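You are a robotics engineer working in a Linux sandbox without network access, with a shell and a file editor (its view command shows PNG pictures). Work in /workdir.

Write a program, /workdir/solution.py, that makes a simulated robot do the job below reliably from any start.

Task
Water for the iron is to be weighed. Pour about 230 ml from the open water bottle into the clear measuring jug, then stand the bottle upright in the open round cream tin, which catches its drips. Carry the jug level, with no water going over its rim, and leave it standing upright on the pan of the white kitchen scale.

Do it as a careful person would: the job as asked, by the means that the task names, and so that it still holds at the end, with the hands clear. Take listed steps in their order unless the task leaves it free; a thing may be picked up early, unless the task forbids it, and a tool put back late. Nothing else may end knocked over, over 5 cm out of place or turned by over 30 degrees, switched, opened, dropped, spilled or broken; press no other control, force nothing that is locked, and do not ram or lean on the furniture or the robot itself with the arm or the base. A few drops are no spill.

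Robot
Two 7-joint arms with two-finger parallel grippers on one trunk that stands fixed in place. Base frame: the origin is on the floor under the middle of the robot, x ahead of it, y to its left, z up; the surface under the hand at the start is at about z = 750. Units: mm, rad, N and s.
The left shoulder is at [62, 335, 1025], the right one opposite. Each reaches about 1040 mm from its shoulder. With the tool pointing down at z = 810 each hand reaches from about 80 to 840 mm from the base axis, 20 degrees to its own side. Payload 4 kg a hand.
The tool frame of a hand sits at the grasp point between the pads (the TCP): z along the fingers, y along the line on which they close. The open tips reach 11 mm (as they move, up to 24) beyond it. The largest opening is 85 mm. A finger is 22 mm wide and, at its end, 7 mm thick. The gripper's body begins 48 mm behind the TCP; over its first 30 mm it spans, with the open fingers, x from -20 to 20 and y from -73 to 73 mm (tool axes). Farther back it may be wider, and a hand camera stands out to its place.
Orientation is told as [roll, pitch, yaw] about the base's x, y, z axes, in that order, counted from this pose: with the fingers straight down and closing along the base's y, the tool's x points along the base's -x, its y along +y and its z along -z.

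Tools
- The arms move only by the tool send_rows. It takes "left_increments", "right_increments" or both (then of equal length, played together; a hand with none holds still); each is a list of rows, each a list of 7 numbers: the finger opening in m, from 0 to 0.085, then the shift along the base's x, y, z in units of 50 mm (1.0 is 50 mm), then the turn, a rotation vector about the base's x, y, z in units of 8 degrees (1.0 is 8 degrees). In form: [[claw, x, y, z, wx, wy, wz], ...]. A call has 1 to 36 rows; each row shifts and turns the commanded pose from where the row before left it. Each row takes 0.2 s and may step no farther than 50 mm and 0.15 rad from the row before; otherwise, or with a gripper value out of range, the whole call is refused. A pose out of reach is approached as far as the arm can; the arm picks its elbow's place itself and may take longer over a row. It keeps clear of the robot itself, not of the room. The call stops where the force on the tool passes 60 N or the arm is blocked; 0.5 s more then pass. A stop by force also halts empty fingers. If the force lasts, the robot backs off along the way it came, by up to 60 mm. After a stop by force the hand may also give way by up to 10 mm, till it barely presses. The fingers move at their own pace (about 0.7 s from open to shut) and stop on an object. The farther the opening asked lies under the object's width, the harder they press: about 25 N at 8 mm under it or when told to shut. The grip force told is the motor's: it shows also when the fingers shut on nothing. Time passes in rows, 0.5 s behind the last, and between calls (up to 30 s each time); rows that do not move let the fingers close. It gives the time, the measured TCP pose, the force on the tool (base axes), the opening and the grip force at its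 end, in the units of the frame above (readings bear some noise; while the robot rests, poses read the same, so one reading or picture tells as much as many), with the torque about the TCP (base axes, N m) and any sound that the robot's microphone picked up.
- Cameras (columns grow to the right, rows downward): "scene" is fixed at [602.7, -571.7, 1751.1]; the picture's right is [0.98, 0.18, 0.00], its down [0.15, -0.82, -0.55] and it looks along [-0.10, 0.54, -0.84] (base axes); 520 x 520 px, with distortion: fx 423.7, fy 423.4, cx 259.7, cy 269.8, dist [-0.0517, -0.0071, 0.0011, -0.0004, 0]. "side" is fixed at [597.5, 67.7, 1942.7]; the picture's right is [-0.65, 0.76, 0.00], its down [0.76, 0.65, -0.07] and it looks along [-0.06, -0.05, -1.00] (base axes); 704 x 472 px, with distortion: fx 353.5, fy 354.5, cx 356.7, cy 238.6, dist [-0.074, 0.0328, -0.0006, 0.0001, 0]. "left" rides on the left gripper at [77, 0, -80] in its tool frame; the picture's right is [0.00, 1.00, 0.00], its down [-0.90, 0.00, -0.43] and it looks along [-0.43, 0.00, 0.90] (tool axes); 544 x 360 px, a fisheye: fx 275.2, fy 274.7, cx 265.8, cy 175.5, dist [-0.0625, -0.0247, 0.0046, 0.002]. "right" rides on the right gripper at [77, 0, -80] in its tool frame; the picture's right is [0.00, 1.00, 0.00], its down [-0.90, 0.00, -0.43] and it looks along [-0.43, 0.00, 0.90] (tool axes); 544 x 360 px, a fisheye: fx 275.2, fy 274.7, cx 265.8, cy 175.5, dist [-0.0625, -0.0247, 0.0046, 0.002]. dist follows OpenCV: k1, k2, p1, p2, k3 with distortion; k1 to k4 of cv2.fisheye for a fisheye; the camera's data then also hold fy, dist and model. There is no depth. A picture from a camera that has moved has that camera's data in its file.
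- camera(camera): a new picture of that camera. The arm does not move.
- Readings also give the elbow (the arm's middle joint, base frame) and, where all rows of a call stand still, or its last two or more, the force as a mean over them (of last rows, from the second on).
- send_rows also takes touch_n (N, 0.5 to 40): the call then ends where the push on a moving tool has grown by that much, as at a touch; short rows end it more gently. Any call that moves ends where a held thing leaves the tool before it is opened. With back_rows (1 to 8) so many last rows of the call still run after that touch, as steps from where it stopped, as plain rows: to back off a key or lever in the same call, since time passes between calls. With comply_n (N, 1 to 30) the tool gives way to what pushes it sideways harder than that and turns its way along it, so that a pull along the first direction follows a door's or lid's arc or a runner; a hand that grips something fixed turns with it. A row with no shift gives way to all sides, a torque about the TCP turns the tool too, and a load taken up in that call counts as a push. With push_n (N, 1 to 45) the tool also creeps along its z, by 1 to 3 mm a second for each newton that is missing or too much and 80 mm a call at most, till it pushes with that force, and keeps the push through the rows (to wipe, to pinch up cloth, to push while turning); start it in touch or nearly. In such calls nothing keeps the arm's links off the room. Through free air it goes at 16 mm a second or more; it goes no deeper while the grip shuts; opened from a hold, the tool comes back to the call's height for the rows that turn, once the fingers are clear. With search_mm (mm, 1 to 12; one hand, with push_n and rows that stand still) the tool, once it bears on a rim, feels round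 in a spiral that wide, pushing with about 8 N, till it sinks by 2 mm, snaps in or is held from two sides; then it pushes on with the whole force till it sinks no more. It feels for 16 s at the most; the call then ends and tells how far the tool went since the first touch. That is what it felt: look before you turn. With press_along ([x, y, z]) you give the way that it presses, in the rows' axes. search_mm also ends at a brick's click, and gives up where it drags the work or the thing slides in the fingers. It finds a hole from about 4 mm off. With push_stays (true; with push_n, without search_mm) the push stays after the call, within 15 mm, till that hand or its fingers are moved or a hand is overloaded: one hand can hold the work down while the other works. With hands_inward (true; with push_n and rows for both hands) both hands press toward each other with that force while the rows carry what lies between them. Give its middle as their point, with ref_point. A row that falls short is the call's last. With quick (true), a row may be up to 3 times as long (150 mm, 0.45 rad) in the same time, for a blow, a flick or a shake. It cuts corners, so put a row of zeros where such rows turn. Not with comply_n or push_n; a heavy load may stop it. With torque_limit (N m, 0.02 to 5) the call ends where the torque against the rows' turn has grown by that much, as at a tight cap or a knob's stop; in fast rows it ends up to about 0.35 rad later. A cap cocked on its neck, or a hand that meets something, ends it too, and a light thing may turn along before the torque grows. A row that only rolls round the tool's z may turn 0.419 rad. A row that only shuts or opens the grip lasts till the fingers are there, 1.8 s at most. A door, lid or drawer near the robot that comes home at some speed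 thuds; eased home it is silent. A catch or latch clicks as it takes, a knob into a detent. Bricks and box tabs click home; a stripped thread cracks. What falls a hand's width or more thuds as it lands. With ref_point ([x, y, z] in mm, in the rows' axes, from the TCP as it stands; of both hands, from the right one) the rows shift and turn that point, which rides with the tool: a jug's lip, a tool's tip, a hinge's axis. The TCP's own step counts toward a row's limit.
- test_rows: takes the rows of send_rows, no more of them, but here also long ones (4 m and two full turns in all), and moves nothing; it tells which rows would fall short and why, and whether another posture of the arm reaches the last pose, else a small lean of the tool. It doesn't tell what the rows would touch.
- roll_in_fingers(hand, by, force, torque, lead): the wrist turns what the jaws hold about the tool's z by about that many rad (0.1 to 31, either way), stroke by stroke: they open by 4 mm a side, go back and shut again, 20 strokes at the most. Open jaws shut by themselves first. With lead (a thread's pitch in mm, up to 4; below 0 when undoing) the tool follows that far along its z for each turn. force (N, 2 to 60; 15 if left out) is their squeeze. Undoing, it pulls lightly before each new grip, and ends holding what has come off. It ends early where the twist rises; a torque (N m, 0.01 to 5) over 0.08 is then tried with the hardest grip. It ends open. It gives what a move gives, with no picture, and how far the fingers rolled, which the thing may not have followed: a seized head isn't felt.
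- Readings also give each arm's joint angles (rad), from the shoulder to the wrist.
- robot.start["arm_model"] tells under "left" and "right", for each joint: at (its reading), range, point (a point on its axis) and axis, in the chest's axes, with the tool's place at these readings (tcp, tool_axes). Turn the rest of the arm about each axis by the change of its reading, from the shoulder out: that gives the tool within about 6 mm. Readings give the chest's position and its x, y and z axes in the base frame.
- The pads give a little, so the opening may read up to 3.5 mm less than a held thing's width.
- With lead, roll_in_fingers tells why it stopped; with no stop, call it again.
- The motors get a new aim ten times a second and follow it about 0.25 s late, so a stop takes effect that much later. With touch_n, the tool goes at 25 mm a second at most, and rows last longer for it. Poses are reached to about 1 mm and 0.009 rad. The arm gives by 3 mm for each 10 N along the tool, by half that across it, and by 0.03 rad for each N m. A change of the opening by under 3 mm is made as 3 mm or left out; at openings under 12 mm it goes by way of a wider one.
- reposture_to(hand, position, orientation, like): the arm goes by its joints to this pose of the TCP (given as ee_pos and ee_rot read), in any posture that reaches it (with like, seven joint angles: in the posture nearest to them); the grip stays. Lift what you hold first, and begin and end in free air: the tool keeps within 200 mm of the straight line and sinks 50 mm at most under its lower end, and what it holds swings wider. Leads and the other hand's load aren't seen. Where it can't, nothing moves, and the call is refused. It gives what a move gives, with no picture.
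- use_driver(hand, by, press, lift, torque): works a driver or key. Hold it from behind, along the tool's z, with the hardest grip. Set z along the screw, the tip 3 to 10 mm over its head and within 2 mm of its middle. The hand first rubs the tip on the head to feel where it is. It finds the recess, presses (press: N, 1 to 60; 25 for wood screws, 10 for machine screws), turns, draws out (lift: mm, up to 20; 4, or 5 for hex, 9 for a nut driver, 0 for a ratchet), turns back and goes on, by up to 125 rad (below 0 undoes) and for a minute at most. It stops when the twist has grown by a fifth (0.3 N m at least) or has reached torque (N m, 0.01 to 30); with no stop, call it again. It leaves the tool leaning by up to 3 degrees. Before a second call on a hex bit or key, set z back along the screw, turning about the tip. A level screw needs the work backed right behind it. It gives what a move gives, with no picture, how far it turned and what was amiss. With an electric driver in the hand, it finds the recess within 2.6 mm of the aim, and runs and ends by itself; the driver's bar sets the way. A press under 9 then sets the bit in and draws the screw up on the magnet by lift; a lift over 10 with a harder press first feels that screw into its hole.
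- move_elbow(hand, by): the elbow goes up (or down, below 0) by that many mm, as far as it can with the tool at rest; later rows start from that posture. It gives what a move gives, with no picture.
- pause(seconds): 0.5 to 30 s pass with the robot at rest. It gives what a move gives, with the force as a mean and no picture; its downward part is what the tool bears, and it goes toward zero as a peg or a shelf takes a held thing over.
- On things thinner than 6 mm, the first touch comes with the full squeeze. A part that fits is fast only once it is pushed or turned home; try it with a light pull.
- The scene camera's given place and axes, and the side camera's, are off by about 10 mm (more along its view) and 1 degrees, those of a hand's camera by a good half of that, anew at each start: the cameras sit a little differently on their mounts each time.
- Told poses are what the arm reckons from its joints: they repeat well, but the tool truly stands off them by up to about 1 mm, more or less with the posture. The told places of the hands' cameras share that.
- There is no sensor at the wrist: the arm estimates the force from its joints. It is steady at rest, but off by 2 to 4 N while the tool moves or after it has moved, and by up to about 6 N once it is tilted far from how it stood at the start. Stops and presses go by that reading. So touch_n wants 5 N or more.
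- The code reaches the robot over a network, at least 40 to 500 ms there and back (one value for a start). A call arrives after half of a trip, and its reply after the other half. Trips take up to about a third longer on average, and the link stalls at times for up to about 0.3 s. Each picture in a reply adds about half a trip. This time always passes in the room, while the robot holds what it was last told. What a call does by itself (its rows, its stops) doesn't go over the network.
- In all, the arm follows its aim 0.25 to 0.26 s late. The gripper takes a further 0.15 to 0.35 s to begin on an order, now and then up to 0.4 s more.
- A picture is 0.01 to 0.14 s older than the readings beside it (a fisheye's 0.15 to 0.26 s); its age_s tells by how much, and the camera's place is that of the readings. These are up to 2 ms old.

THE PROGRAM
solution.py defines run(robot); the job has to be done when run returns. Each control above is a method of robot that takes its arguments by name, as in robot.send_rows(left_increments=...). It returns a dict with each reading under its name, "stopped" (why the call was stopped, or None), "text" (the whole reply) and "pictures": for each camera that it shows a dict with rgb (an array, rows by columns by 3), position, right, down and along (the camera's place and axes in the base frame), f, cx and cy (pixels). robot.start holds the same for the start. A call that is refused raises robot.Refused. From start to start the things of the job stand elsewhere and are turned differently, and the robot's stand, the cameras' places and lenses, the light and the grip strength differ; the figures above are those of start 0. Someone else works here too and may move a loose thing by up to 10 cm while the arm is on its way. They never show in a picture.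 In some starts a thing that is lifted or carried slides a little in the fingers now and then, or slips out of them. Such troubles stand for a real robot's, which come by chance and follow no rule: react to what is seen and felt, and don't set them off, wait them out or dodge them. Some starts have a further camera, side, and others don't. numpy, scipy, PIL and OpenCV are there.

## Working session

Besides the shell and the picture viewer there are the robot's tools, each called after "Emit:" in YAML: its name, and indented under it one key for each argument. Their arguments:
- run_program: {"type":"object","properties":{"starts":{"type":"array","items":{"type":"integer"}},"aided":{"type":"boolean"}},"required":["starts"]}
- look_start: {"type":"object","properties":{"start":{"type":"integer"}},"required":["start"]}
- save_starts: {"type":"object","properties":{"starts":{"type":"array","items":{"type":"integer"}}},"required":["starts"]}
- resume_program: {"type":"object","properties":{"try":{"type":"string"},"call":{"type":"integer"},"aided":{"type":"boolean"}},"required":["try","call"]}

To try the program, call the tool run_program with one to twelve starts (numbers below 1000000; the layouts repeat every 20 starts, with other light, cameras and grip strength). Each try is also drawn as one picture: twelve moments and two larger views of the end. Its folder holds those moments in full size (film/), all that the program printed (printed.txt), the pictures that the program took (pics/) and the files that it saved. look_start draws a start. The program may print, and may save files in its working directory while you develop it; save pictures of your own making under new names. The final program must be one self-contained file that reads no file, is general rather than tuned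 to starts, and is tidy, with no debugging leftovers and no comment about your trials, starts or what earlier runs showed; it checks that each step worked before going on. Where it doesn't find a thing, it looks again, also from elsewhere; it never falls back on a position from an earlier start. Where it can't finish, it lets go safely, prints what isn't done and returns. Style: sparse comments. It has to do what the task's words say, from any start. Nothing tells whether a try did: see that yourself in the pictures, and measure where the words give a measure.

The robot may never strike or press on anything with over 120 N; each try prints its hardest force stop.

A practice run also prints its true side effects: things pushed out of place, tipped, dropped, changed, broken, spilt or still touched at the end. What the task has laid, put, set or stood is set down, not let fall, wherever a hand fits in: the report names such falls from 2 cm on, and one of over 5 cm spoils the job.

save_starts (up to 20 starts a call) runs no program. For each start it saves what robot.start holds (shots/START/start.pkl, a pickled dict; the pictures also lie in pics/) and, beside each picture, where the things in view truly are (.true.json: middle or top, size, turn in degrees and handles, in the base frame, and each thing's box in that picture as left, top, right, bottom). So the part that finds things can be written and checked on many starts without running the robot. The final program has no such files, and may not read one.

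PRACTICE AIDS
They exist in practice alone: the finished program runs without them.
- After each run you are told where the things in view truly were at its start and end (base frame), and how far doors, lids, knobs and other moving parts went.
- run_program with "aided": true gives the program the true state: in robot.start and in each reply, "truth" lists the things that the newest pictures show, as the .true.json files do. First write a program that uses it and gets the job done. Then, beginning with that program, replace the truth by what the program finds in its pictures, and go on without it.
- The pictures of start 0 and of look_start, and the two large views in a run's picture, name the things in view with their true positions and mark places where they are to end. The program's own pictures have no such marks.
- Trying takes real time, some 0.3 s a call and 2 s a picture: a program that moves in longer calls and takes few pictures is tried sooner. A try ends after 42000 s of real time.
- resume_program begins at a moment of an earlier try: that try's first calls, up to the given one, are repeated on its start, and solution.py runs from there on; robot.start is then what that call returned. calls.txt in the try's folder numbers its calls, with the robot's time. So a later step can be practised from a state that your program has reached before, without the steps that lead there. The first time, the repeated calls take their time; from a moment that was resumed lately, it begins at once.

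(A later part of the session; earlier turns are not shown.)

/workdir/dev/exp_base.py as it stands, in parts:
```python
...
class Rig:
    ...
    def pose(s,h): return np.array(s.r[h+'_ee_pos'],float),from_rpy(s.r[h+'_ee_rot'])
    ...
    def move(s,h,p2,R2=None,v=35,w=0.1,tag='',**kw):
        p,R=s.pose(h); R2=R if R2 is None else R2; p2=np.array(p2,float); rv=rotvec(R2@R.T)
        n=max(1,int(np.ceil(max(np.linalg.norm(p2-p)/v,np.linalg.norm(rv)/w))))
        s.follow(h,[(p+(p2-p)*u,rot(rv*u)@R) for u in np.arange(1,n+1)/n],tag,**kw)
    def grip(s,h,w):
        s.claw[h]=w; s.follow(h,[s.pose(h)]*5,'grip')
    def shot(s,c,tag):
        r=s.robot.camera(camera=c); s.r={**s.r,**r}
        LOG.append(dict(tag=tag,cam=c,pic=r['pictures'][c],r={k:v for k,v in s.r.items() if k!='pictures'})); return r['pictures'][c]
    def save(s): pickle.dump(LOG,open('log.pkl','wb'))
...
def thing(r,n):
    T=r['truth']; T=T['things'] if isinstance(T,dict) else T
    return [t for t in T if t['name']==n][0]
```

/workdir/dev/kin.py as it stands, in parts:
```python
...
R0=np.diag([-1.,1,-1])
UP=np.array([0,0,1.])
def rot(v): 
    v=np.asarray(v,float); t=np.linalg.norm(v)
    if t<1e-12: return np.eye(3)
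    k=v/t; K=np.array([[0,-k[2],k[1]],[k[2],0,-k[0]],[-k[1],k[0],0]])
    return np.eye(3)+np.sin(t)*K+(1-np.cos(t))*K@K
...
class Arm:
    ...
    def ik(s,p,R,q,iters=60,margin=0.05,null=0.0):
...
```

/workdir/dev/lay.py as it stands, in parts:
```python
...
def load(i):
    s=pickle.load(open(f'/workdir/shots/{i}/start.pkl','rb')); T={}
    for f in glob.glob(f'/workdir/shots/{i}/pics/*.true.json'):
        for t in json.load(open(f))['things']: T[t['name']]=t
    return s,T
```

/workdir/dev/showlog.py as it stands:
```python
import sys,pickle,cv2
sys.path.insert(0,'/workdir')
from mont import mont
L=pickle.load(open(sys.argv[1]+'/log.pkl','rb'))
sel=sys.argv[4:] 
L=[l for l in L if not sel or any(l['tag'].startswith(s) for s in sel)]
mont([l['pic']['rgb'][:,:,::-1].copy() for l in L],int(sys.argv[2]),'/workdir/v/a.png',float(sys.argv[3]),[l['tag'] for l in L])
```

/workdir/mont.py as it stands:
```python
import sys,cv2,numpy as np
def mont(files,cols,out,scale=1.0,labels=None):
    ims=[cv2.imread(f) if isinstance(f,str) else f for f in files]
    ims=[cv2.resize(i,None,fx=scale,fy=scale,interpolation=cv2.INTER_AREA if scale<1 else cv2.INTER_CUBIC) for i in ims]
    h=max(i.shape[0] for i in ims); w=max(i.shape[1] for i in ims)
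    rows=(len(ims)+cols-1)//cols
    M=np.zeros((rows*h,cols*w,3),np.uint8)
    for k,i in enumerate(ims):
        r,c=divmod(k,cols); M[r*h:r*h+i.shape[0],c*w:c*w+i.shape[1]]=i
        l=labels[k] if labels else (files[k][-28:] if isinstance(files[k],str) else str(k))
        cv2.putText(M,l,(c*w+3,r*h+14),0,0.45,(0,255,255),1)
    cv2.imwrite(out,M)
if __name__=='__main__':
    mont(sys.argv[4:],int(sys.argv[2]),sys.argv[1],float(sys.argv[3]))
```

Emit:
run_program:
  starts: [0]
  aided: true

```text
start 0: the program ran to its end; ended at 140 s after 101 calls; force stops 0; side effects: none; picture: runs/004_start0/film.png
truly, at the start (base frame, mm): water bottle middle [627.0, 121.0, 856.0], turned -45.0 degrees; measuring jug middle [437.0, 125.0, 822.0], turned 94.0 degrees; button tin top [920.0, 148.0, 754.0], turned 33.0 degrees; kitchen scale pan top [378.0, -170.0, 768.0], turned -90.0 degrees; kitchen scale middle [360.0, -170.0, 759.0], turned -90.0 degrees; top dotted square middle [616.0, -143.0, 755.0], its own corners [[478.0, -56.0, 754.0], [510.0, -257.0, 755.0], [750.0, -232.0, 755.0], [729.0, -25.0, 753.0]], 100% lying open; dotted square middle [615.0, -137.0, 753.0], its own corners [[494.0, -35.0, 752.0], [513.0, -263.0, 754.0], [750.0, -238.0, 753.0], [703.0, -14.0, 752.0]], 100% lying open; dotted square middle [617.0, -145.0, 754.0], its own corners [[480.0, -57.0, 753.0], [510.0, -261.0, 754.0], [751.0, -237.0, 754.0], [728.0, -26.0, 752.0]], 100% lying open; dotted square middle [615.0, -138.0, 752.0], its own corners [[494.0, -34.0, 751.0], [517.0, -269.0, 752.0], [753.0, -238.0, 752.0], [698.0, -11.0, 751.0]], 100% lying open; dotted square middle [615.0, -134.0, 751.0], its own corners [[493.0, -30.0, 750.0], [516.0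, -265.0, 751.0], [752.0, -233.0, 751.0], [701.0, -8.0, 750.0]], 100% lying open; dotted square middle [617.0, -147.0, 753.0], its own corners [[479.0, -55.0, 751.0], [510.0, -267.0, 753.0], [752.0, -241.0, 753.0], [728.0, -25.0, 751.0]], 100% lying open; dotted square middle [616.0, -148.0, 752.0], its own corners [[479.0, -57.0, 751.0], [508.0, -271.0, 752.0], [748.0, -240.0, 751.0], [727.0, -26.0, 751.0]], 100% lying open; dotted square middle [616.0, -147.0, 750.0], its own corners [[481.0, -54.0, 750.0], [506.0, -269.0, 750.0], [751.0, -242.0, 750.0], [726.0, -24.0, 750.0]], 100% lying open; kitchen scale tare button middle [274.0, -225.0, 769.0], slid to -0.0 (shut 0.0, open 2.0)
truly, at the end (base frame, mm): water bottle middle [922.0, 148.0, 860.0], turned 30.0 degrees; measuring jug middle [437.0, 125.0, 822.0], turned 94.0 degrees; button tin top [920.0, 148.0, 754.0], turned 33.0 degrees; kitchen scale pan top [378.0, -170.0, 768.0], turned -90.0 degrees; lid middle [670.0, 200.0, 756.0], turned -90.0 degrees; button tin middle [920.0, 148.0, 792.0], turned 33.0 degrees; kitchen scale middle [360.0, -170.0, 759.0], turned -90.0 degrees; top dotted square middle [616.0, -143.0, 755.0], its own corners [[478.0, -56.0, 754.0], [510.0, -257.0, 755.0], [750.0, -232.0, 755.0], [729.0, -25.0, 753.0]], 100% lying open; dotted square middle [615.0, -137.0, 753.0], its own corners [[494.0, -35.0, 752.0], [513.0, -263.0, 754.0], [750.0, -238.0, 753.0], [703.0, -14.0, 752.0]], 100% lying open; dotted square middle [615.0, -134.0, 751.0], its own corners [[493.0, -30.0, 750.0], [516.0, -265.0, 751.0], [752.0, -233.0, 751.0], [701.0, -8.0, 750.0]], 100% lying open; dotted square middle [615.0, -138.0, 752.0], its own corners [[494.0, -34.0, 751.0], [517.0, -269.0, 752.0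], [753.0, -238.0, 752.0], [698.0, -11.0, 751.0]], 100% lying open; dotted square middle [617.0, -145.0, 754.0], its own corners [[480.0, -57.0, 753.0], [510.0, -261.0, 754.0], [751.0, -237.0, 754.0], [728.0, -26.0, 752.0]], 100% lying open; dotted square middle [617.0, -147.0, 753.0], its own corners [[479.0, -55.0, 751.0], [510.0, -267.0, 753.0], [752.0, -241.0, 753.0], [728.0, -25.0, 751.0]], 100% lying open; dotted square middle [616.0, -148.0, 752.0], its own corners [[479.0, -57.0, 751.0], [508.0, -271.0, 752.0], [748.0, -240.0, 751.0], [727.0, -26.0, 751.0]], 100% lying open; dotted square middle [616.0, -147.0, 750.0], its own corners [[481.0, -54.0, 750.0], [506.0, -269.0, 750.0], [751.0, -242.0, 750.0], [726.0, -24.0, 750.0]], 100% lying open; kitchen scale tare button middle [274.0, -225.0, 769.0], slid to -0.0 (shut 0.0, open 2.0)
truly, parts that move: kitchen scale tare button slides from 0 (shut) to 2 (open) mm: -0 at the start, -0 to -0 on the way, -0 at the end
 [0.33, 0.15, -0.62] 
82 left t 85.3 err [-0.17  0.03  0.36] [-0.03 -0.14  0.2 ] F [-0.9, -2.5, -4.5] [0.21, 0.11, -0.44] w 57.6 11.7 q [-0.853, 1.796, -1.602, 1.778, 0.438, 0.55, 2.782] []
[-0.95, -2.58, -4.49] [0.19, 0.09, -0.42] 
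84 left t 90.9 err [ 0.23  0.13 -0.39] [-0.04  0.05  0.17] F [-1.3, -3.1, -3.4] [0.31, 0.08, -0.35] w 57.6 11.4 q [-0.855, 1.813, -1.613, 1.778, 0.452, 0.553, 2.808] []
[-1.48, -3.2, -3.27] [0.31, 0.08, -0.32] 
86 left t 96.4 err [-0.86 -0.    0.27] [ 0.18  0.21 -0.07] F [0.2, -2.6, -3.1] [0.38, 0.12, -0.52] w 57.6 11.1 q [-0.853, 1.826, -1.625, 1.778, 0.461, 0.56, 2.831] []
[0.39, -2.69, -2.92] [0.38, 0.11, -0.52] 
88 left t 101.9 err [0.77 0.43 0.23] [-0.23 -0.16 -0.01] F [-0.3, -2.2, -1.7] [0.36, 0.19, -0.43] w 57.6 11.6 q [-0.852, 1.854, -1.642, 1.772, 0.475, 0.569, 2.869] []
[-0.42, -2.27, -1.5] [0.36, 0.18, -0.44] 
 left t 118.6 err [-0.16 -0.15  0.1 ] [ 0.   -0.38 -0.24] F [-1.7, -3.2, -3.1] [0.27, 0.05, -0.58] w 57.2 10.5 q [-0.543, 1.302, -1.232, 1.257, -0.04, 1.155, 1.662] []
 left t 123.0 err [-1.7  0.2 -0.8] [-0.43  0.22  0.26] F [-2.4, 0.0, -1.5] [0.07, -0.14, -0.08] w 57.2 10.9 q [-0.75, 1.127, -1.183, 1.531, -0.232, 0.25, 1.4] []
 left t 126.1 err [ 0.7 -0.7  1.3] [0.05 0.21 0.2 ] F [-2.4, 1.4, -1.3] [0.13, -0.08, -0.45] w 57.2 10.3 q [-0.094, 0.997, -0.646, 1.229, -0.824, -0.356, 1.265] []
 left t 128.9 err [ 0.1  2.1 -0.1] [-0.11 -0.09 -0.04] F [-1.0, -0.6, -0.9] [0.07, -0.09, -0.13] w 57.2 10.6 q [-0.159, 1.239, -0.787, 1.264, -0.442, -0.525, 1.096] []
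STOP stopped in row 9 (left hand): the force on the tool changed by as much as was asked; the commanded pose now lies on the row's line, as far along as the tool got
 left t 131.4 err [ 0.5 -0.2  7.9] [ 0.11 -0.2  -0.14] F [-1.8, -0.3, 0.9] [0.18, -0.09, -0.08] w 57.2 10.5 q [-0.154, 1.274, -0.789, 1.258, -0.391, -0.546, 1.066] []
grip left t 133.8 err [-0.4  1.   0. ] [0. 0. 0.] F [-1.1, -0.7, 0.8] [0.19, -0.11, -0.12] w 85.2 0.1 q [-0.157, 1.274, -0.789, 1.26, -0.389, -0.546, 1.066] []
 left t 136.1 err [-0.88 -0.41 -0.69] [ 0.   -0.    0.11] F [-2.0, -0.1, 0.6] [0.4, -0.04, -0.22] w 85.2 0.1 q [-0.297, 1.11, -0.867, 1.689, -0.349, -0.764, 0.979] []
 left t 138.0 err [-0.1  0.2 -0.1] [0. 0. 0.] F [-0.4, 1.0, 0.6] [0.24, 0.04, -0.46] w 85.2 0.2 q [-0.7, 0.668, -1.037, 1.977, -0.447, -0.51, 0.922] []
 right t 140.0 err [-0.4 -0.3  0.4] [ 0.02 -0.1   0.05] F [-1.0, 0.0, 0.5] [0.23, -0.2, -0.13] w 85.2 0.1 q [0.325, 0.367, -0.028, 1.445, -0.564, 1.271, -1.595] []
```

```bash
cd /workdir; python3 - <<'E'
import pickle,cv2
from mont import mont
L={l['tag']:l for l in pickle.load(open('runs/004_start0/log.pkl','rb'))}
tags=['p0','p56','p64','p68','p72a','p72','p76','p80a','p80','p84','p88a','p88','p88b','pend']
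mont([L[t]['pic']['rgb'][::-1,::-1,::-1][30:330,180:380].copy() for t in tags],7,'v/a.png',1.25,tags)
tags=['l0','l56','l72','l88','lend','carry1','carry2','down','away']
mont([L[t]['pic']['rgb'][:,:,::-1].copy() for t in tags],3,'v/b.png',0.85,tags)
E
```

```text
(no output)
```

View /workdir/v/a.png

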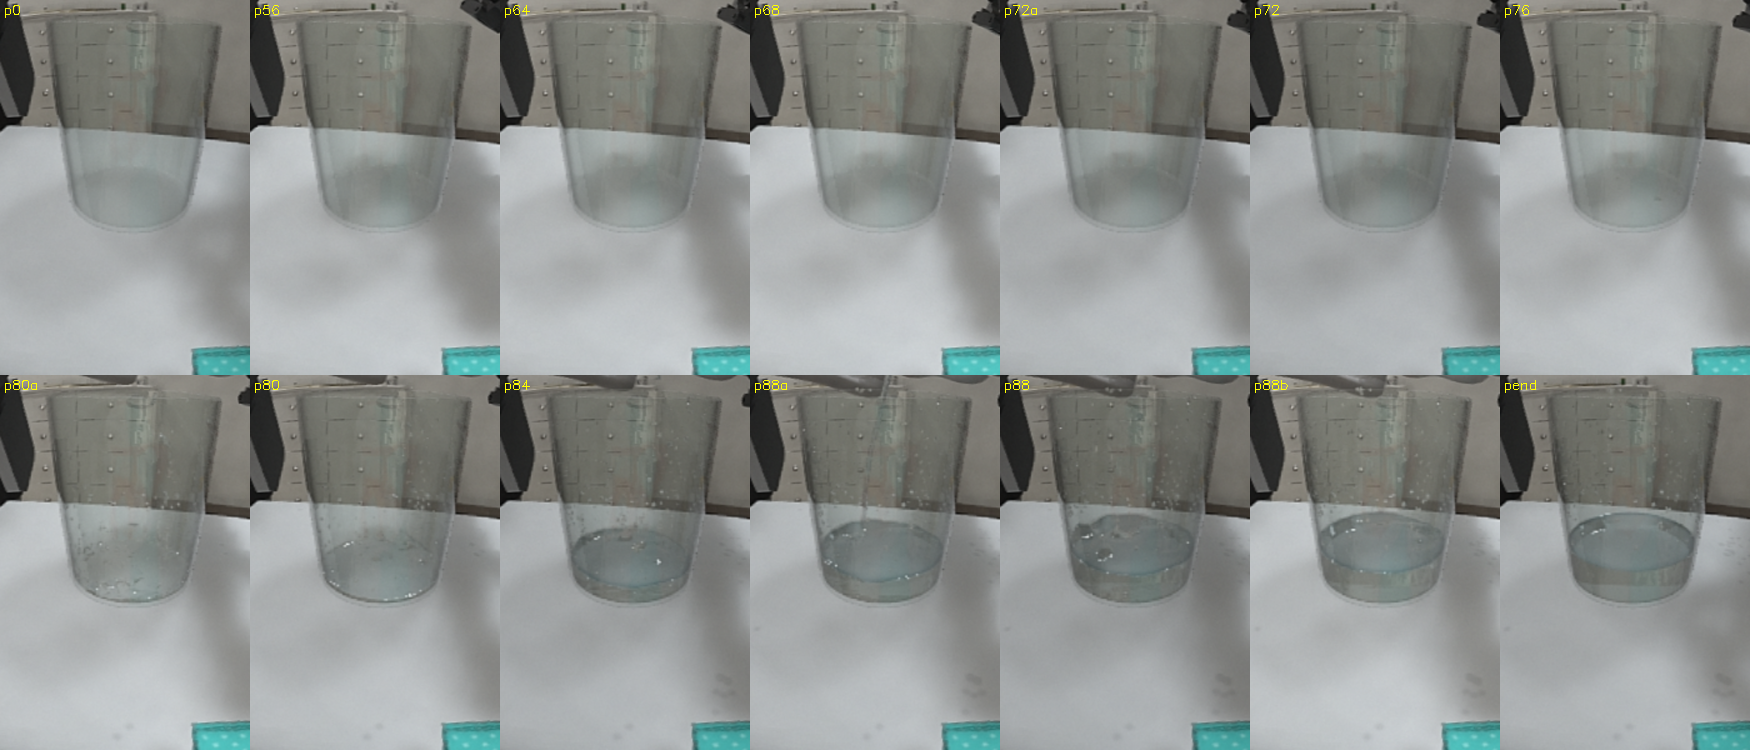

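View /workdir/v/b.png

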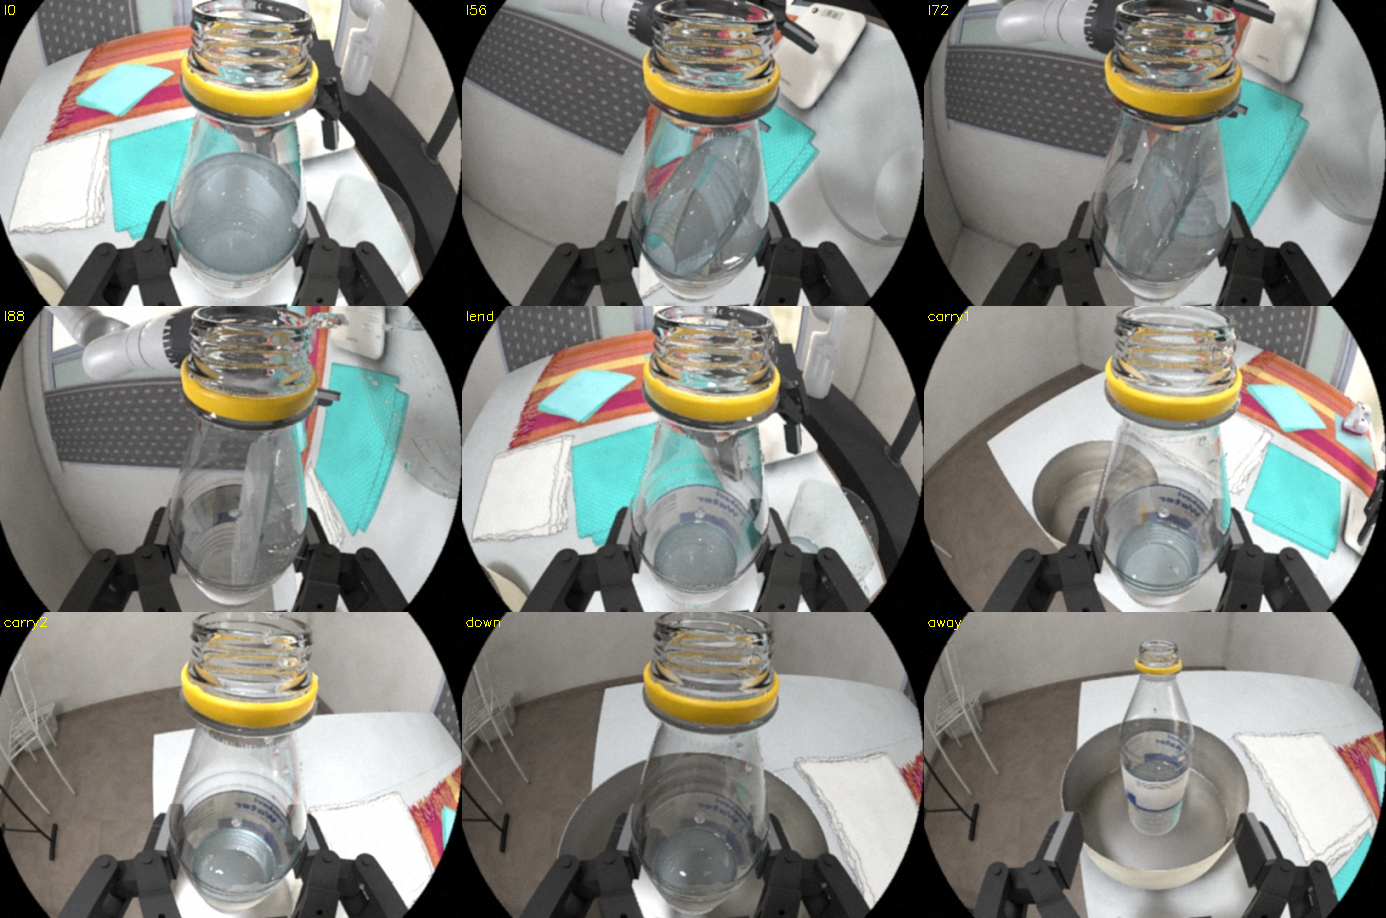

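```bash
cd /workdir/dev; cat > cam.py <<'E'
import cv2
class View:
    def __init__(s,pic,fix=None):
        s.rgb=np.asarray(pic['rgb']); s.h,s.w=s.rgb.shape[:2]
        s.p0=np.array(pic['position'],float); A=np.array([pic['right'],pic['down'],pic['along']],float).T
        U,_,V=np.linalg.svd(A); s.A0=U@V
        s.f=np.array([pic['f'],pic.get('fy',pic['f'])],float); s.c=np.array([pic['cx'],pic['cy']],float)
        s.fish=pic.get('model')=='fisheye'; s.k=np.r_[pic.get('dist',[]),np.zeros(5)][:5]
        s.set(np.zeros(6) if fix is None else fix)
    def set(s,fix):
        s.p=s.p0+s.A0@fix[:3]; s.A=s.A0@rot(fix[3:]); return s
    def project(s,X):
        c=(np.asarray(X,float)-s.p)@s.A; k=s.k
        if s.fish:
            r=np.hypot(c[...,0],c[...,1])+1e-9; t=np.minimum(np.arctan2(r,c[...,2]),1.5); t2=t*t
            d=c[...,:2]*(t*(1+t2*(k[0]+t2*(k[1]+t2*(k[2]+t2*k[3]))))/r)[...,None]
        else:
            z=np.maximum(c[...,2],1e-3); x,y=np.clip(c[...,0]/z,-1.6,1.6),np.clip(c[...,1]/z,-1.6,1.6); r2=x*x+y*y; g=1+r2*(k[0]+r2*(k[1]+r2*k[4]))
            d=np.stack([x*g+2*k[2]*x*y+k[3]*(r2+2*x*x),y*g+k[2]*(r2+2*y*y)+2*k[3]*x*y],-1)
        return d*s.f+s.c
    def rays(s,uv):
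        d=(np.asarray(uv,float).reshape(-1,1,2)-s.c)/s.f
        n=cv2.fisheye.undistortPoints(d,np.eye(3),s.k[:4]) if s.fish else cv2.undistortPoints(d,np.eye(3),s.k)
        v=np.c_[n.reshape(-1,2),np.ones(len(n))]@s.A.T
        return v/np.linalg.norm(v,axis=1)[:,None]
    def hit(s,uv,z):
        v=s.rays(uv); return s.p+v*((z-s.p[2])/v[:,2])[:,None]
def circle(c,r,z,n=72):
    a=np.arange(n)*2*np.pi/n
    return np.c_[c[0]+r*np.cos(a),c[1]+r*np.sin(a),np.full(n,float(z))]
E
cat > e3.py <<'E'
def down(yaw,lean=0.):
    return rot(UP*yaw)@rot([0,-lean,0])@R0
def run(robot):
    g=Rig(robot); rad=np.radians
    def u(a): return np.array([np.cos(a),np.sin(a),0])
    try:
        j=np.array([437.,125,0])
        for k,(p,yaw,lean) in enumerate([([430,20,1080],100,10),([430,80,1020],130,0),([430,60,960],160,0),([400,-100,1050],130,0),([500,-150,1100],90,10),([400,60,1000],200,-15)]):
            g.move('right',p,down(rad(yaw),rad(lean))); g.shot('right',f'v{k}')
        a=rad(-70); e=u(a); yaw=a-np.pi/2+2*np.pi
        R=rot(np.cross(UP,e)*rad(5.5))@down(yaw)
        g.claw['right']=.04
        P=j+e*56+[0,0,875]
        g.move('right',P-R[:,2]*80,R); g.shot('right','pre')
        g.move('right',P,v=10); g.shot('right','at')
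        g.grip('right',0.0); g.shot('right','held')
        g.move('right',P+[0,0,50],v=6); g.shot('right','lift'); g.shot('scene','lift'); print(thing(g.r,'measuring jug'))
        g.move('right',np.array([378,-170,925])+e*56,v=15); g.shot('right','over'); print(thing(g.r,'measuring jug'))
        g.move('right',np.array([378,-170,900])+e*56,v=6)
        g.move('right',np.array([378,-170,885])+e*56,v=2,touch_n=5); g.shot('right','down'); print(thing(g.r,'measuring jug'))
        g.grip('right',0.04); p,R=g.pose('right'); g.move('right',p-R[:,2]*80,v=15); g.shot('right','away');print(thing(g.r,'measuring jug'))
        g.move('right',[330,-170,980],down(rad(180))); g.shot('right','disp')
        g.move('right',[230,-170,930],down(rad(180))); g.shot('right','disp2')
    finally: g.save()
E
cat kin.py exp_base.py e3.py > ../solution.py; tail -2 ../runs/004_start0/calls.txt; python3 - <<'E'
import sys; sys.path.insert(0,'/workdir'); sys.path.insert(0,'/workdir/dev')
from solution import *; from lay import load
s,_=load(0); rad=np.radians; A=Arm(s,'right'); q=[0.325, 0.367, -0.028, 1.445, -0.564, 1.271, -1.595]
for p,yaw,lean in [([430,20,1080],100,10),([430,80,1020],130,0),([430,60,960],160,0),([400,-100,1050],130,0),([500,-150,1100],90,10),([400,60,1000],200,-15),([456,72,875],200,0),([397,-222,890],200,0),([330,-170,980],180,0),([230,-170,930],180,0)]:
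    q,e=A.ik(np.array(p,float),down(rad(yaw),rad(lean)),q); print(q,round(e,1))
E
```

```text
100 138.0 s send_rows
101 140.0 s send_rows
[ 0.67  0.41  0.01  1.24 -0.16  1.41 -2.03] 0.0
[ 0.8   0.61 -0.07  1.09  0.04  1.44 -1.73] 0.0
[ 0.71  0.62 -0.19  1.29  0.11  1.25 -1.24] 0.0
[ 0.54  0.25 -0.07  1.55  0.02  1.34 -1.48] 0.0
[ 0.35  0.35  0.11  1.27 -0.21  1.48 -1.8 ] 0.0
[ 0.74  0.4  -0.28  1.56  0.31  1.   -0.79] 0.0
[ 0.64  0.77 -0.28  1.3   0.22  1.1  -0.6 ] 0.0
[ 0.05  0.35 -0.33  2.03  0.16  0.79 -0.12] 0.0
[ 0.22  0.11 -0.35  1.98  0.04  1.06 -0.58] 0.0
[ 0.31  0.   -0.44  2.28  0.    0.86 -0.75] 0.0
```

Emit:
resume_program:
  try: "004_start0"
  call: 101
  aided: true

```text
start 0: the program ran to its end; ended at 181 s after 33 calls; force stops 0; side effects: none; picture: runs/005_start0/film.png
truly, at the start (base frame, mm): water bottle middle [627.0, 121.0, 856.0], turned -45.0 degrees; measuring jug middle [437.0, 125.0, 822.0], turned 94.0 degrees; button tin top [920.0, 148.0, 754.0], turned 33.0 degrees; kitchen scale pan top [378.0, -170.0, 768.0], turned -90.0 degrees; kitchen scale middle [360.0, -170.0, 759.0], turned -90.0 degrees; top dotted square middle [616.0, -143.0, 755.0], its own corners [[478.0, -56.0, 754.0], [510.0, -257.0, 755.0], [750.0, -232.0, 755.0], [729.0, -25.0, 753.0]], 100% lying open; dotted square middle [615.0, -137.0, 753.0], its own corners [[494.0, -35.0, 752.0], [513.0, -263.0, 754.0], [750.0, -238.0, 753.0], [703.0, -14.0, 752.0]], 100% lying open; dotted square middle [617.0, -145.0, 754.0], its own corners [[480.0, -57.0, 753.0], [510.0, -261.0, 754.0], [751.0, -237.0, 754.0], [728.0, -26.0, 752.0]], 100% lying open; dotted square middle [615.0, -138.0, 752.0], its own corners [[494.0, -34.0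, 751.0], [517.0, -269.0, 752.0], [753.0, -238.0, 752.0], [698.0, -11.0, 751.0]], 100% lying open; dotted square middle [615.0, -134.0, 751.0], its own corners [[493.0, -30.0, 750.0], [516.0, -265.0, 751.0], [752.0, -233.0, 751.0], [701.0, -8.0, 750.0]], 100% lying open; dotted square middle [617.0, -147.0, 753.0], its own corners [[479.0, -55.0, 751.0], [510.0, -267.0, 753.0], [752.0, -241.0, 753.0], [728.0, -25.0, 751.0]], 100% lying open; dotted square middle [616.0, -148.0, 752.0], its own corners [[479.0, -57.0, 751.0], [508.0, -271.0, 752.0], [748.0, -240.0, 751.0], [727.0, -26.0, 751.0]], 100% lying open; dotted square middle [616.0, -147.0, 750.0], its own corners [[481.0, -54.0, 750.0], [506.0, -269.0, 750.0], [751.0, -242.0, 750.0], [726.0, -24.0, 750.0]], 100% lying open; kitchen scale tare button middle [274.0, -225.0, 769.0], slid to -0.0 (shut 0.0, open 2.0)
truly, at the end (base frame, mm): water bottle middle [922.0, 148.0, 860.0], turned 30.0 degrees; measuring jug middle [388.0, -152.0, 840.0], turned 79.0 degrees; button tin top [920.0, 148.0, 754.0], turned 33.0 degrees; kitchen scale pan top [378.0, -170.0, 768.0], turned -90.0 degrees; kitchen scale tare button middle [274.0, -225.0, 769.0], slid to -0.0 (shut 0.0, open 2.0); kitchen scale middle [360.0, -170.0, 759.0], turned -90.0 degrees; lid middle [670.0, 200.0, 756.0], turned -90.0 degrees; button tin middle [920.0, 148.0, 792.0], turned 33.0 degrees; dotted square middle [615.0, -137.0, 753.0], its own corners [[494.0, -35.0, 752.0], [513.0, -263.0, 754.0], [750.0, -238.0, 753.0], [703.0, -14.0, 752.0]], 100% lying open; dotted square middle [616.0, -148.0, 752.0], its own corners [[479.0, -57.0, 751.0], [508.0, -271.0, 752.0], [748.0, -240.0, 751.0], [727.0, -26.0, 751.0]], 100% lying open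; top dotted square middle [616.0, -143.0, 755.0], its own corners [[478.0, -56.0, 754.0], [510.0, -257.0, 755.0], [750.0, -232.0, 755.0], [729.0, -25.0, 753.0]], 100% lying open; dotted square middle [615.0, -138.0, 752.0], its own corners [[494.0, -34.0, 751.0], [517.0, -269.0, 752.0], [753.0, -238.0, 752.0], [698.0, -11.0, 751.0]], 100% lying open; dotted square middle [615.0, -134.0, 751.0], its own corners [[493.0, -30.0, 750.0], [516.0, -265.0, 751.0], [752.0, -233.0, 751.0], [701.0, -8.0, 750.0]], 100% lying open; dotted square middle [617.0, -145.0, 754.0], its own corners [[480.0, -57.0, 753.0], [510.0, -261.0, 754.0], [751.0, -237.0, 754.0], [728.0, -26.0, 752.0]], 100% lying open; dotted square middle [617.0, -147.0, 753.0], its own corners [[479.0, -55.0, 751.0], [510.0, -267.0, 753.0], [752.0, -241.0, 753.0], [728.0, -25.0, 751.0]], 100% lying open; dotted square middle [616.0, -147.0, 750.0], its own corners [[481.0, -54.0, 750.0], [506.0, -269.0, 750.0], [751.0, -242.0, 750.0], [726.0, -24.0, 750.0]], 100% lying open
truly, parts that move: kitchen scale tare button slides from 0 (shut) to 2 (open) mm: -0 at the start, -0 to -0 on the way, -0 at the end
1.6 ] [-0.22 -0.08 -0.11] F [-1.5, -0.6, -0.3] [0.12, -0.15, 0.18] w 40.0 0.1 q [0.569, 0.759, -0.318, 1.351, 0.152, 1.025, -0.532] []
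grip right t 161.6 err [ 0.2 -0.2  0.3] [-0.07 -0.15  0.  ] F [-0.7, -0.8, 0.8] [0.14, -0.11, -0.05] w 4.8 23.6 q [0.571, 0.759, -0.316, 1.349, 0.154, 1.025, -0.532] []
 right t 164.2 err [0.95 0.62 0.8 ] [-0.16 -0.06  0.06] F [0.1, 0.4, -3.3] [-0.29, -0.04, -0.12] w 4.8 23.2 q [0.574, 0.707, -0.323, 1.269, 0.138, 1.157, -0.529] []
{'name': 'measuring jug', 'centre': [447.0, 144.0, 873.0], 'size': [173.0, 120.0, 145.0], 'yaw': 79.0, 'tilt': 0, 'foot_top_z': [800.0, 947.0], 'handles': [[462.0, 222.0, 880.0]]}
 right t 169.3 err [-1.65 -0.78  0.6 ] [ 0.07  0.15 -0.06] F [1.3, 0.3, -3.5] [-0.2, 0.31, 0.06] w 4.8 23.7 q [-0.042, 0.288, -0.332, 1.974, 0.003, 0.906, 0.061] []
{'name': 'measuring jug', 'centre': [386.0, -153.0, 874.0], 'size': [173.0, 120.0, 145.0], 'yaw': 78.0, 'tilt': 1, 'foot_top_z': [800.0, 947.0], 'handles': [[402.0, -74.0, 880.0]]}
 right t 171.1 err [-0.15  0.52 -0.3 ] [-0.11 -0.04  0.  ] F [0.0, -1.3, -3.4] [0.05, 0.02, 0.07] w 4.8 23.5 q [-0.024, 0.337, -0.323, 2.009, 0.023, 0.822, 0.047] []
STOP stopped in row 7 (right hand): the force on the tool changed by as much as was asked; the commanded pose now lies on the row's line, as far along as the tool got
 right t 173.2 err [ 0.65 -0.18  7.3 ] [ 0.16  0.06 -0.  ] F [0.2, -0.5, -0.7] [-0.08, 0.11, 0.1] w 4.8 23.9 q [-0.026, 0.353, -0.319, 2.019, 0.023, 0.798, 0.051] []
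{'name': 'measuring jug', 'centre': [388.0, -152.0, 841.0], 'size': [173.0, 120.0, 145.0], 'yaw': 79.0, 'tilt': 0, 'foot_top_z': [768.0, 913.0], 'handles': [[404.0, -73.0, 848.0]]}
grip right t 175.6 err [0.1 0.  0.1] [0. 0. 0.] F [-0.3, -0.4, 1.3] [0.03, 0.06, 0.11] w 40.0 0.1 q [-0.026, 0.353, -0.319, 2.019, 0.023, 0.798, 0.052] []
 right t 177.4 err [-0.65 -0.21 -0.26] [ 0.04 -0.11 -0.  ] F [-0.1, -0.3, 0.9] [0.09, 0.09, -0.03] w 40.0 0.1 q [-0.068, 0.225, -0.328, 1.878, -0.023, 1.063, 0.101] []
{'name': 'measuring jug', 'centre': [388.0, -152.0, 840.0], 'size': [173.0, 120.0, 145.0], 'yaw': 79.0, 'tilt': 0, 'foot_top_z': [768.0, 913.0], 'handles': [[404.0, -73.0, 848.0]]}
 right t 178.9 err [0.2 0.2 0.5] [-0.17 -0.29  0.32] F [-0.9, -0.9, 1.3] [0.32, -0.2, -0.11] w 40.0 0.1 q [0.192, 0.11, -0.379, 1.979, 0.052, 1.058, -0.59] []
 right t 180.6 err [ 0.  -0.1 -0.9] [ 0.23  0.29 -0.09] F [1.4, 0.4, 1.3] [-0.01, 0.33, 0.15] w 40.0 0.0 q [0.278, 0.007, -0.463, 2.283, -0.003, 0.853, -0.74] []
```

```bash
cd /workdir; python3 dev/showlog.py runs/005_start0 3 1.0 v1 v2 v5 pre at held over away disp2
```

```text
(no output)
```

View /workdir/v/a.png

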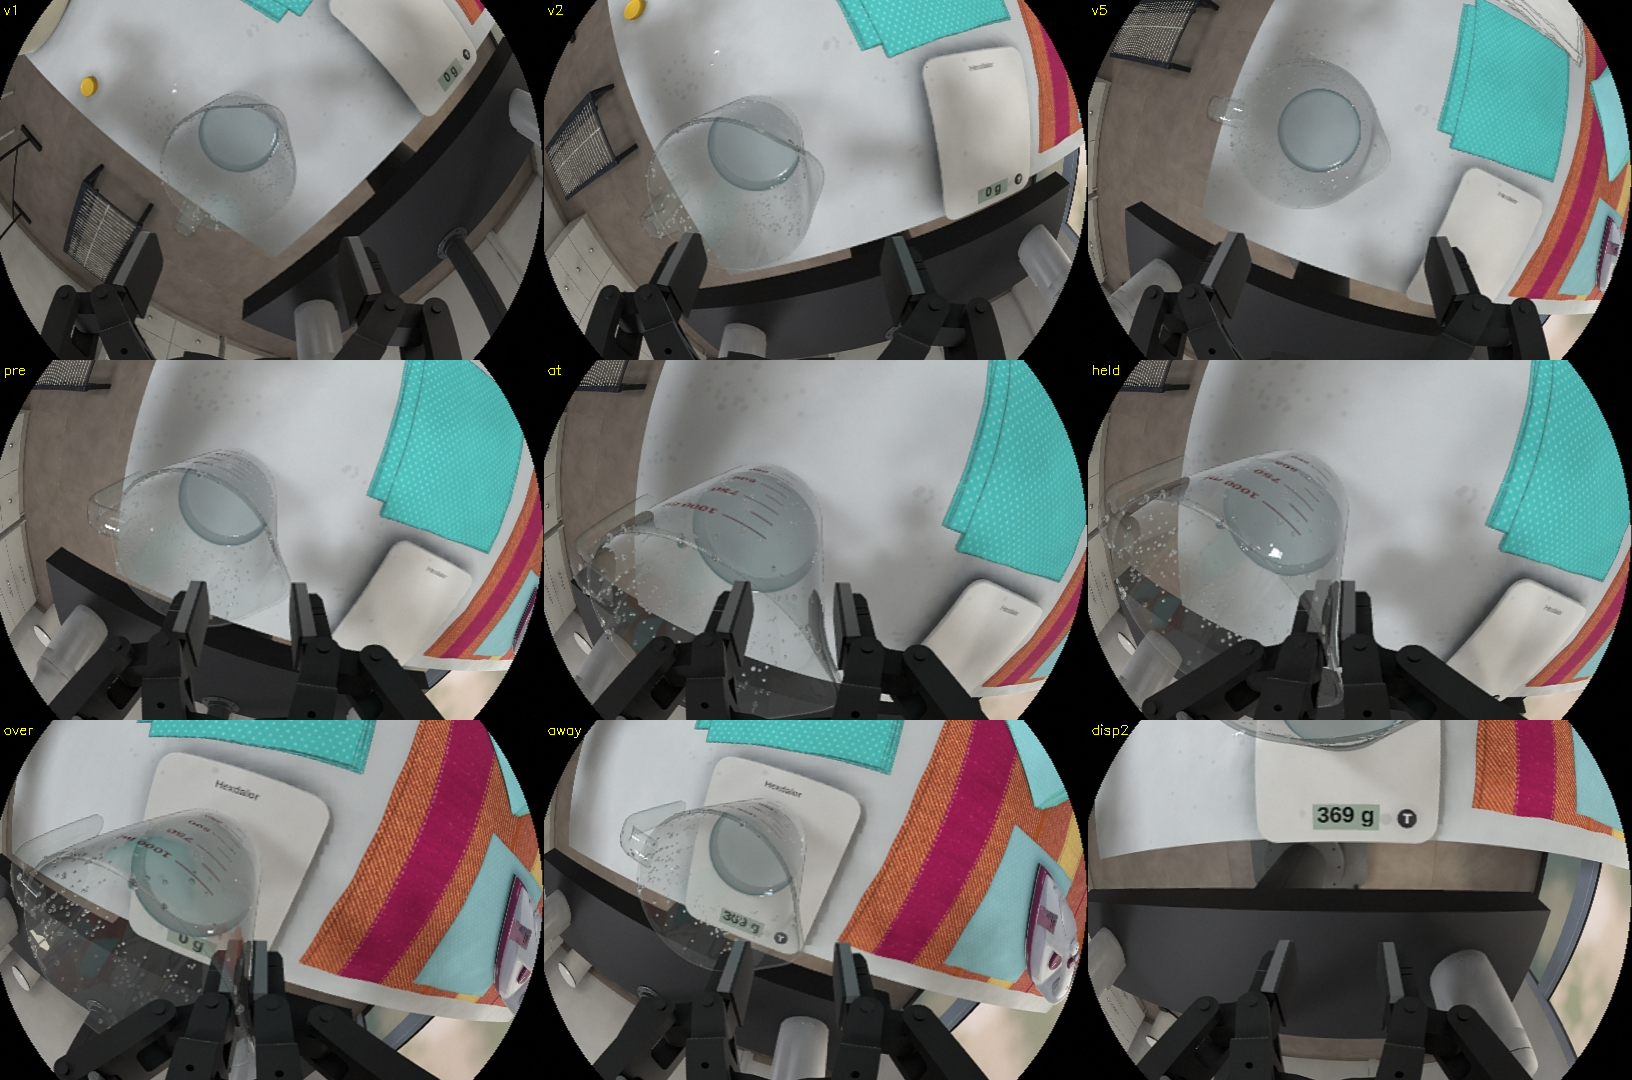

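```bash
cd /workdir/dev
cat > calib.py <<'E'
from scipy.optimize import least_squares
TABLE=750.
def usable(v):
    m=np.zeros((v.h,v.w),np.uint8)
    if not v.fish: return m+1
    cv2.circle(m,(int(v.c[0]),int(v.c[1])),int(0.93*v.f[0]),1,-1)
    t=np.array([[-5,5],[-5,.35],[-.72,.3],[-.45,.1],[-.27,.1],[-.22,.4],[-.3,.55],[.3,.55],[.22,.4],[.27,.1],[.45,.1],[.72,.3],[5,.35],[5,5]])
    cv2.fillPoly(m,[np.int32(t*v.f+v.c)],0)
    m[:2]=m[-2:]=0
    return m
def grid(box,step,z):
    X,Y=np.meshgrid(np.arange(box[0],box[1],step),np.arange(box[2],box[3],step))
    return np.stack([X,Y,np.full_like(X,z,dtype=float)],-1)
def warp(v,img,P):
    uv=v.project(P).astype(np.float32)
    return cv2.remap(img,uv[...,0],uv[...,1],cv2.INTER_LINEAR)
def table_matches(views,reach):
    box,step,half=(200,1100,-700,400),2.,11
    P=grid(box,step,TABLE+2); flat=[]
    for v in views:
        d=P-v.p; dist=np.linalg.norm(d,axis=-1)
        ok=(warp(v,usable(v),P)>0)&(-d[...,2]>0.45*dist)&(dist<750)
        img=cv2.GaussianBlur(warp(v,np.log(v.rgb.astype(np.float32)+20),P),(0,0),1.0)
        ok=cv2.erode(ok.astype(np.uint8),np.ones((2*half+3,)*2,np.uint8),borderValue=0)
        m=half+reach+1; ok[:m]=ok[-m:]=0; ok[:,:m]=ok[:,-m:]=0
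        flat.append((img,ok))
    out=[]
    for a,(A,oka) in enumerate(flat):
        eig=cv2.cornerMinEigenVal(A.mean(2),15)+cv2.cornerMinEigenVal(A[...,0],15)
        peaks=(eig==cv2.dilate(eig,np.ones((13,13))))&(oka>0)&(eig>2e-5)
        for y,x in np.argwhere(peaks):
            T=A[y-half:y+half+1,x-half:x+half+1]
            for b,(B,okb) in enumerate(flat):
                if b==a or not okb[y,x]: continue
                m=half+reach
                c=cv2.matchTemplate(B[y-m:y+m+1,x-m:x+m+1],T,cv2.TM_CCOEFF_NORMED)
                i,j=np.unravel_index(c.argmax(),c.shape)
                if c[i,j]<0.88 or not(0<i<2*reach and 0<j<2*reach): continue
                w=c[i-1:i+2,j-1:j+2].astype(float); xy=(w[2,2]+w[0,0]-w[0,2]-w[2,0])/4
                H=-np.array([[w[1,0]+w[1,2]-2*w[1,1],xy],[xy,w[0,1]+w[2,1]-2*w[1,1]]])
                if np.linalg.eigvalsh(H)[0]<0.004: continue
                s=np.linalg.solve(H,[(w[1,2]-w[1,0])/2,(w[2,1]-w[0,1])/2])
                if np.abs(s).max()>1: continue
                Q=P[y,x]+step*np.r_[j-reach+s[0],i-reach+s[1],0]
                out.append((a,b,(P[y,x]-views[a].p)@views[a].A,(Q-views[b].p)@views[b].A))
    return out
def calibrate(views,owner,verbose=False):
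    names=sorted(set(owner)); x=np.zeros(6*len(names)); sig=np.tile([4,4,4,.008,.008,.008],len(names))
    def apply(x):
        for v,o in zip(views,owner): v.set((x*sig)[6*names.index(o):][:6])
    for reach in (12,4):
        M=table_matches(views,reach)
        if len(M)<20: break
        ia,ib,ra,rb=(np.array(c) for c in zip(*M))
        def gaps(x):
            apply(x); p=np.array([v.p for v in views]); A=np.array([v.A for v in views]); hit=[];slope=[]
            for i,r in ((ia,ra),(ib,rb)):
                d=np.einsum('nij,nj->ni',A[i],r); s=d[:,:2]/d[:,2:]
                hit.append(p[i,:2]+s*(TABLE+2-p[i,2:])); slope.append(s)
            e=hit[0]-hit[1]; s=slope[0]-slope[1]; n=np.linalg.norm(s,axis=1)+1e-6; s=s/n[:,None]
            return np.c_[(e*s).sum(1)/np.hypot(0.8,2.5*n),(e[:,0]*s[:,1]-e[:,1]*s[:,0])/0.8]
        for c in ((6,3,1.5) if reach>4 else (1.5,1.)):
            for _ in range(3):
                w=1/np.sqrt(1+(gaps(x)**2).sum(1)/c**2)
                x=least_squares(lambda x:np.r_[(gaps(x)*(w*w)[:,None]).ravel()*0.5,x],x,max_nfev=5).x
        e=np.linalg.norm(gaps(x),axis=1)
        if verbose: print(len(M),(e<1.5).sum(),np.median(e),(x*sig).reshape(-1,6)*[1,1,1,57.3,57.3,57.3])
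    apply(x)
    return {n:(x*sig)[6*i:6*i+6] for i,n in enumerate(names)}
E
cat > t1.py <<'E'
exec(open('kin.py').read()+open('cam.py').read()+open('calib.py').read())
import pickle,time
np.set_printoptions(precision=2,suppress=True,linewidth=160)
L5={l['tag']:l for l in pickle.load(open('../runs/005_start0/log.pkl','rb'))}
L4=pickle.load(open('../runs/004_start0/log.pkl','rb'))
s=pickle.load(open('../shots/0/start.pkl','rb'))
for tags in (['v0','v1','v2','v3','v4','v5','disp'],['v0','v3','v5'],['v1','v4','disp']):
    V=[View(L5[t]['pic']) for t in tags]+[View(s['pictures']['right'])]
    t=time.time(); calibrate(V,['right']*len(V),True); print(time.time()-t)
V=[View(L5[t]['pic']) for t in ['v0','v1','v2','v3','v4','v5','disp']]+[View(s['pictures']['right'])]; n=len(V)
V+=[View(s['pictures']['left'])]+[View(l['pic']) for l in L4 if l['cam']=='left' and l['tag'].startswith('w_')][2:4]
F=calibrate(V,['right']*n+['left']*3,True); pickle.dump(F,open('fix0.pkl','wb'))
E
python3 t1.py
```

```text
449 106 3.3166794592949804 [[ 7.46 -3.91 -4.61 -0.07  0.32 -0.63]]
365 129 2.1831963604417606 [[ 7.89 -3.89 -4.95 -0.08  0.26 -0.58]]
3.30733060836792
116 38 2.3171514568626543 [[ 6.17 -4.65 -3.98 -0.19  0.44 -0.66]]
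100 36 2.085661769086804 [[ 6.01 -2.71 -3.18  0.1   0.47 -0.56]]
1.0297367572784424
84 25 3.5373879636778573 [[ 7.48 -5.28 -1.71 -0.08  0.27 -0.47]]
68 27 3.4035526287742908 [[ 7.59 -4.29 -0.44  0.07  0.08 -0.05]]
0.9655399322509766
709 208 3.021997579135328 [[-4.39 -6.88 -6.25 -0.1  -0.32 -0.63]
 [ 7.98 -3.94 -5.04 -0.1   0.27 -0.66]]
538 240 1.7635855737141135 [[-4.44 -6.58 -6.07 -0.07 -0.32 -0.61]
 [ 8.14 -3.77 -5.05 -0.08  0.25 -0.61]]
```

```bash
cd /workdir/dev; cat > t2.py <<'E'
exec(open('kin.py').read()+open('cam.py').read()+open('calib.py').read())
import pickle,sys
sys.path.insert(0,'..'); from mont import mont
F=pickle.load(open('fix0.pkl','rb'))
L5={l['tag']:l for l in pickle.load(open('../runs/005_start0/log.pkl','rb'))}
L4l=pickle.load(open('../runs/004_start0/log.pkl','rb')); L4={l['tag']:l for l in L4l}
L2={l['tag']:l for l in pickle.load(open('../runs/002_start0/log.pkl','rb'))}
def plane(l,o,ex,ey,xr,yr,res,gain=1,gx=20):
    v=View(l['pic'],F[l['cam']]); X,Y=np.meshgrid(np.arange(*xr,res),np.arange(yr[1],yr[0],-res))
    P=np.array(o)+X[...,None]*np.array(ex)+Y[...,None]*np.array(ey)
    uv=v.project(P).astype(np.float32); im=cv2.remap(v.rgb,uv[...,0],uv[...,1],cv2.INTER_CUBIC)[...,::-1].astype(np.float32)
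    im=np.clip((im-im.mean())*gain+128,0,255).astype(np.uint8).copy()
    for x in range(-200,200,gx):
        for y in range(-200,260,gx):
            cv2.circle(im,(int(round((x-xr[0])/res)),int(round((yr[1]-y)/res))),2 if x==0 or y==0 else 1,(0,0,255),-1)
    return im
if __name__=='__main__':
    ya=np.radians(94); e=np.array([np.cos(ya),np.sin(ya),0]); n=np.cross(UP,e); c=np.array([437,125,0.])
    ims=[plane(L5['v5'],c+[0,0,895],e,n,(-110,110),(-90,90),.35,2.5),plane(L5['v5'],c+[0,0,750],e,n,(-110,110),(-90,90),.35,2.5)]
    v=View(L4['pend']['pic'],F['right']); a=c-e*14; d=a-v.p; d[2]=0; d/=np.linalg.norm(d)
    ims.append(plane(L4['pend'],a+[0,0,750],np.cross(d,UP),UP,(-110,110),(-30,160),.35,2))
    ims.append(plane(L2['pre1'],[493,99,750],[np.cos(1.62),np.sin(1.62),0],UP,(-110,110),(-30,160),.35,2))
    for t in ['pre1','bottle_r2']:
        v=View(L2[t]['pic'],F[L2[t]['cam']]); a=np.array([627,121,750.]); d=a-v.p; d[2]=0; d/=np.linalg.norm(d)
        ims.append(plane(L2[t],a,np.cross(d,UP),UP,(-60,60),(-20,230),.45,1.2))
    mont(ims,3,'../v/a.png')
E
python3 t2.py
```

```text
(no output)
```

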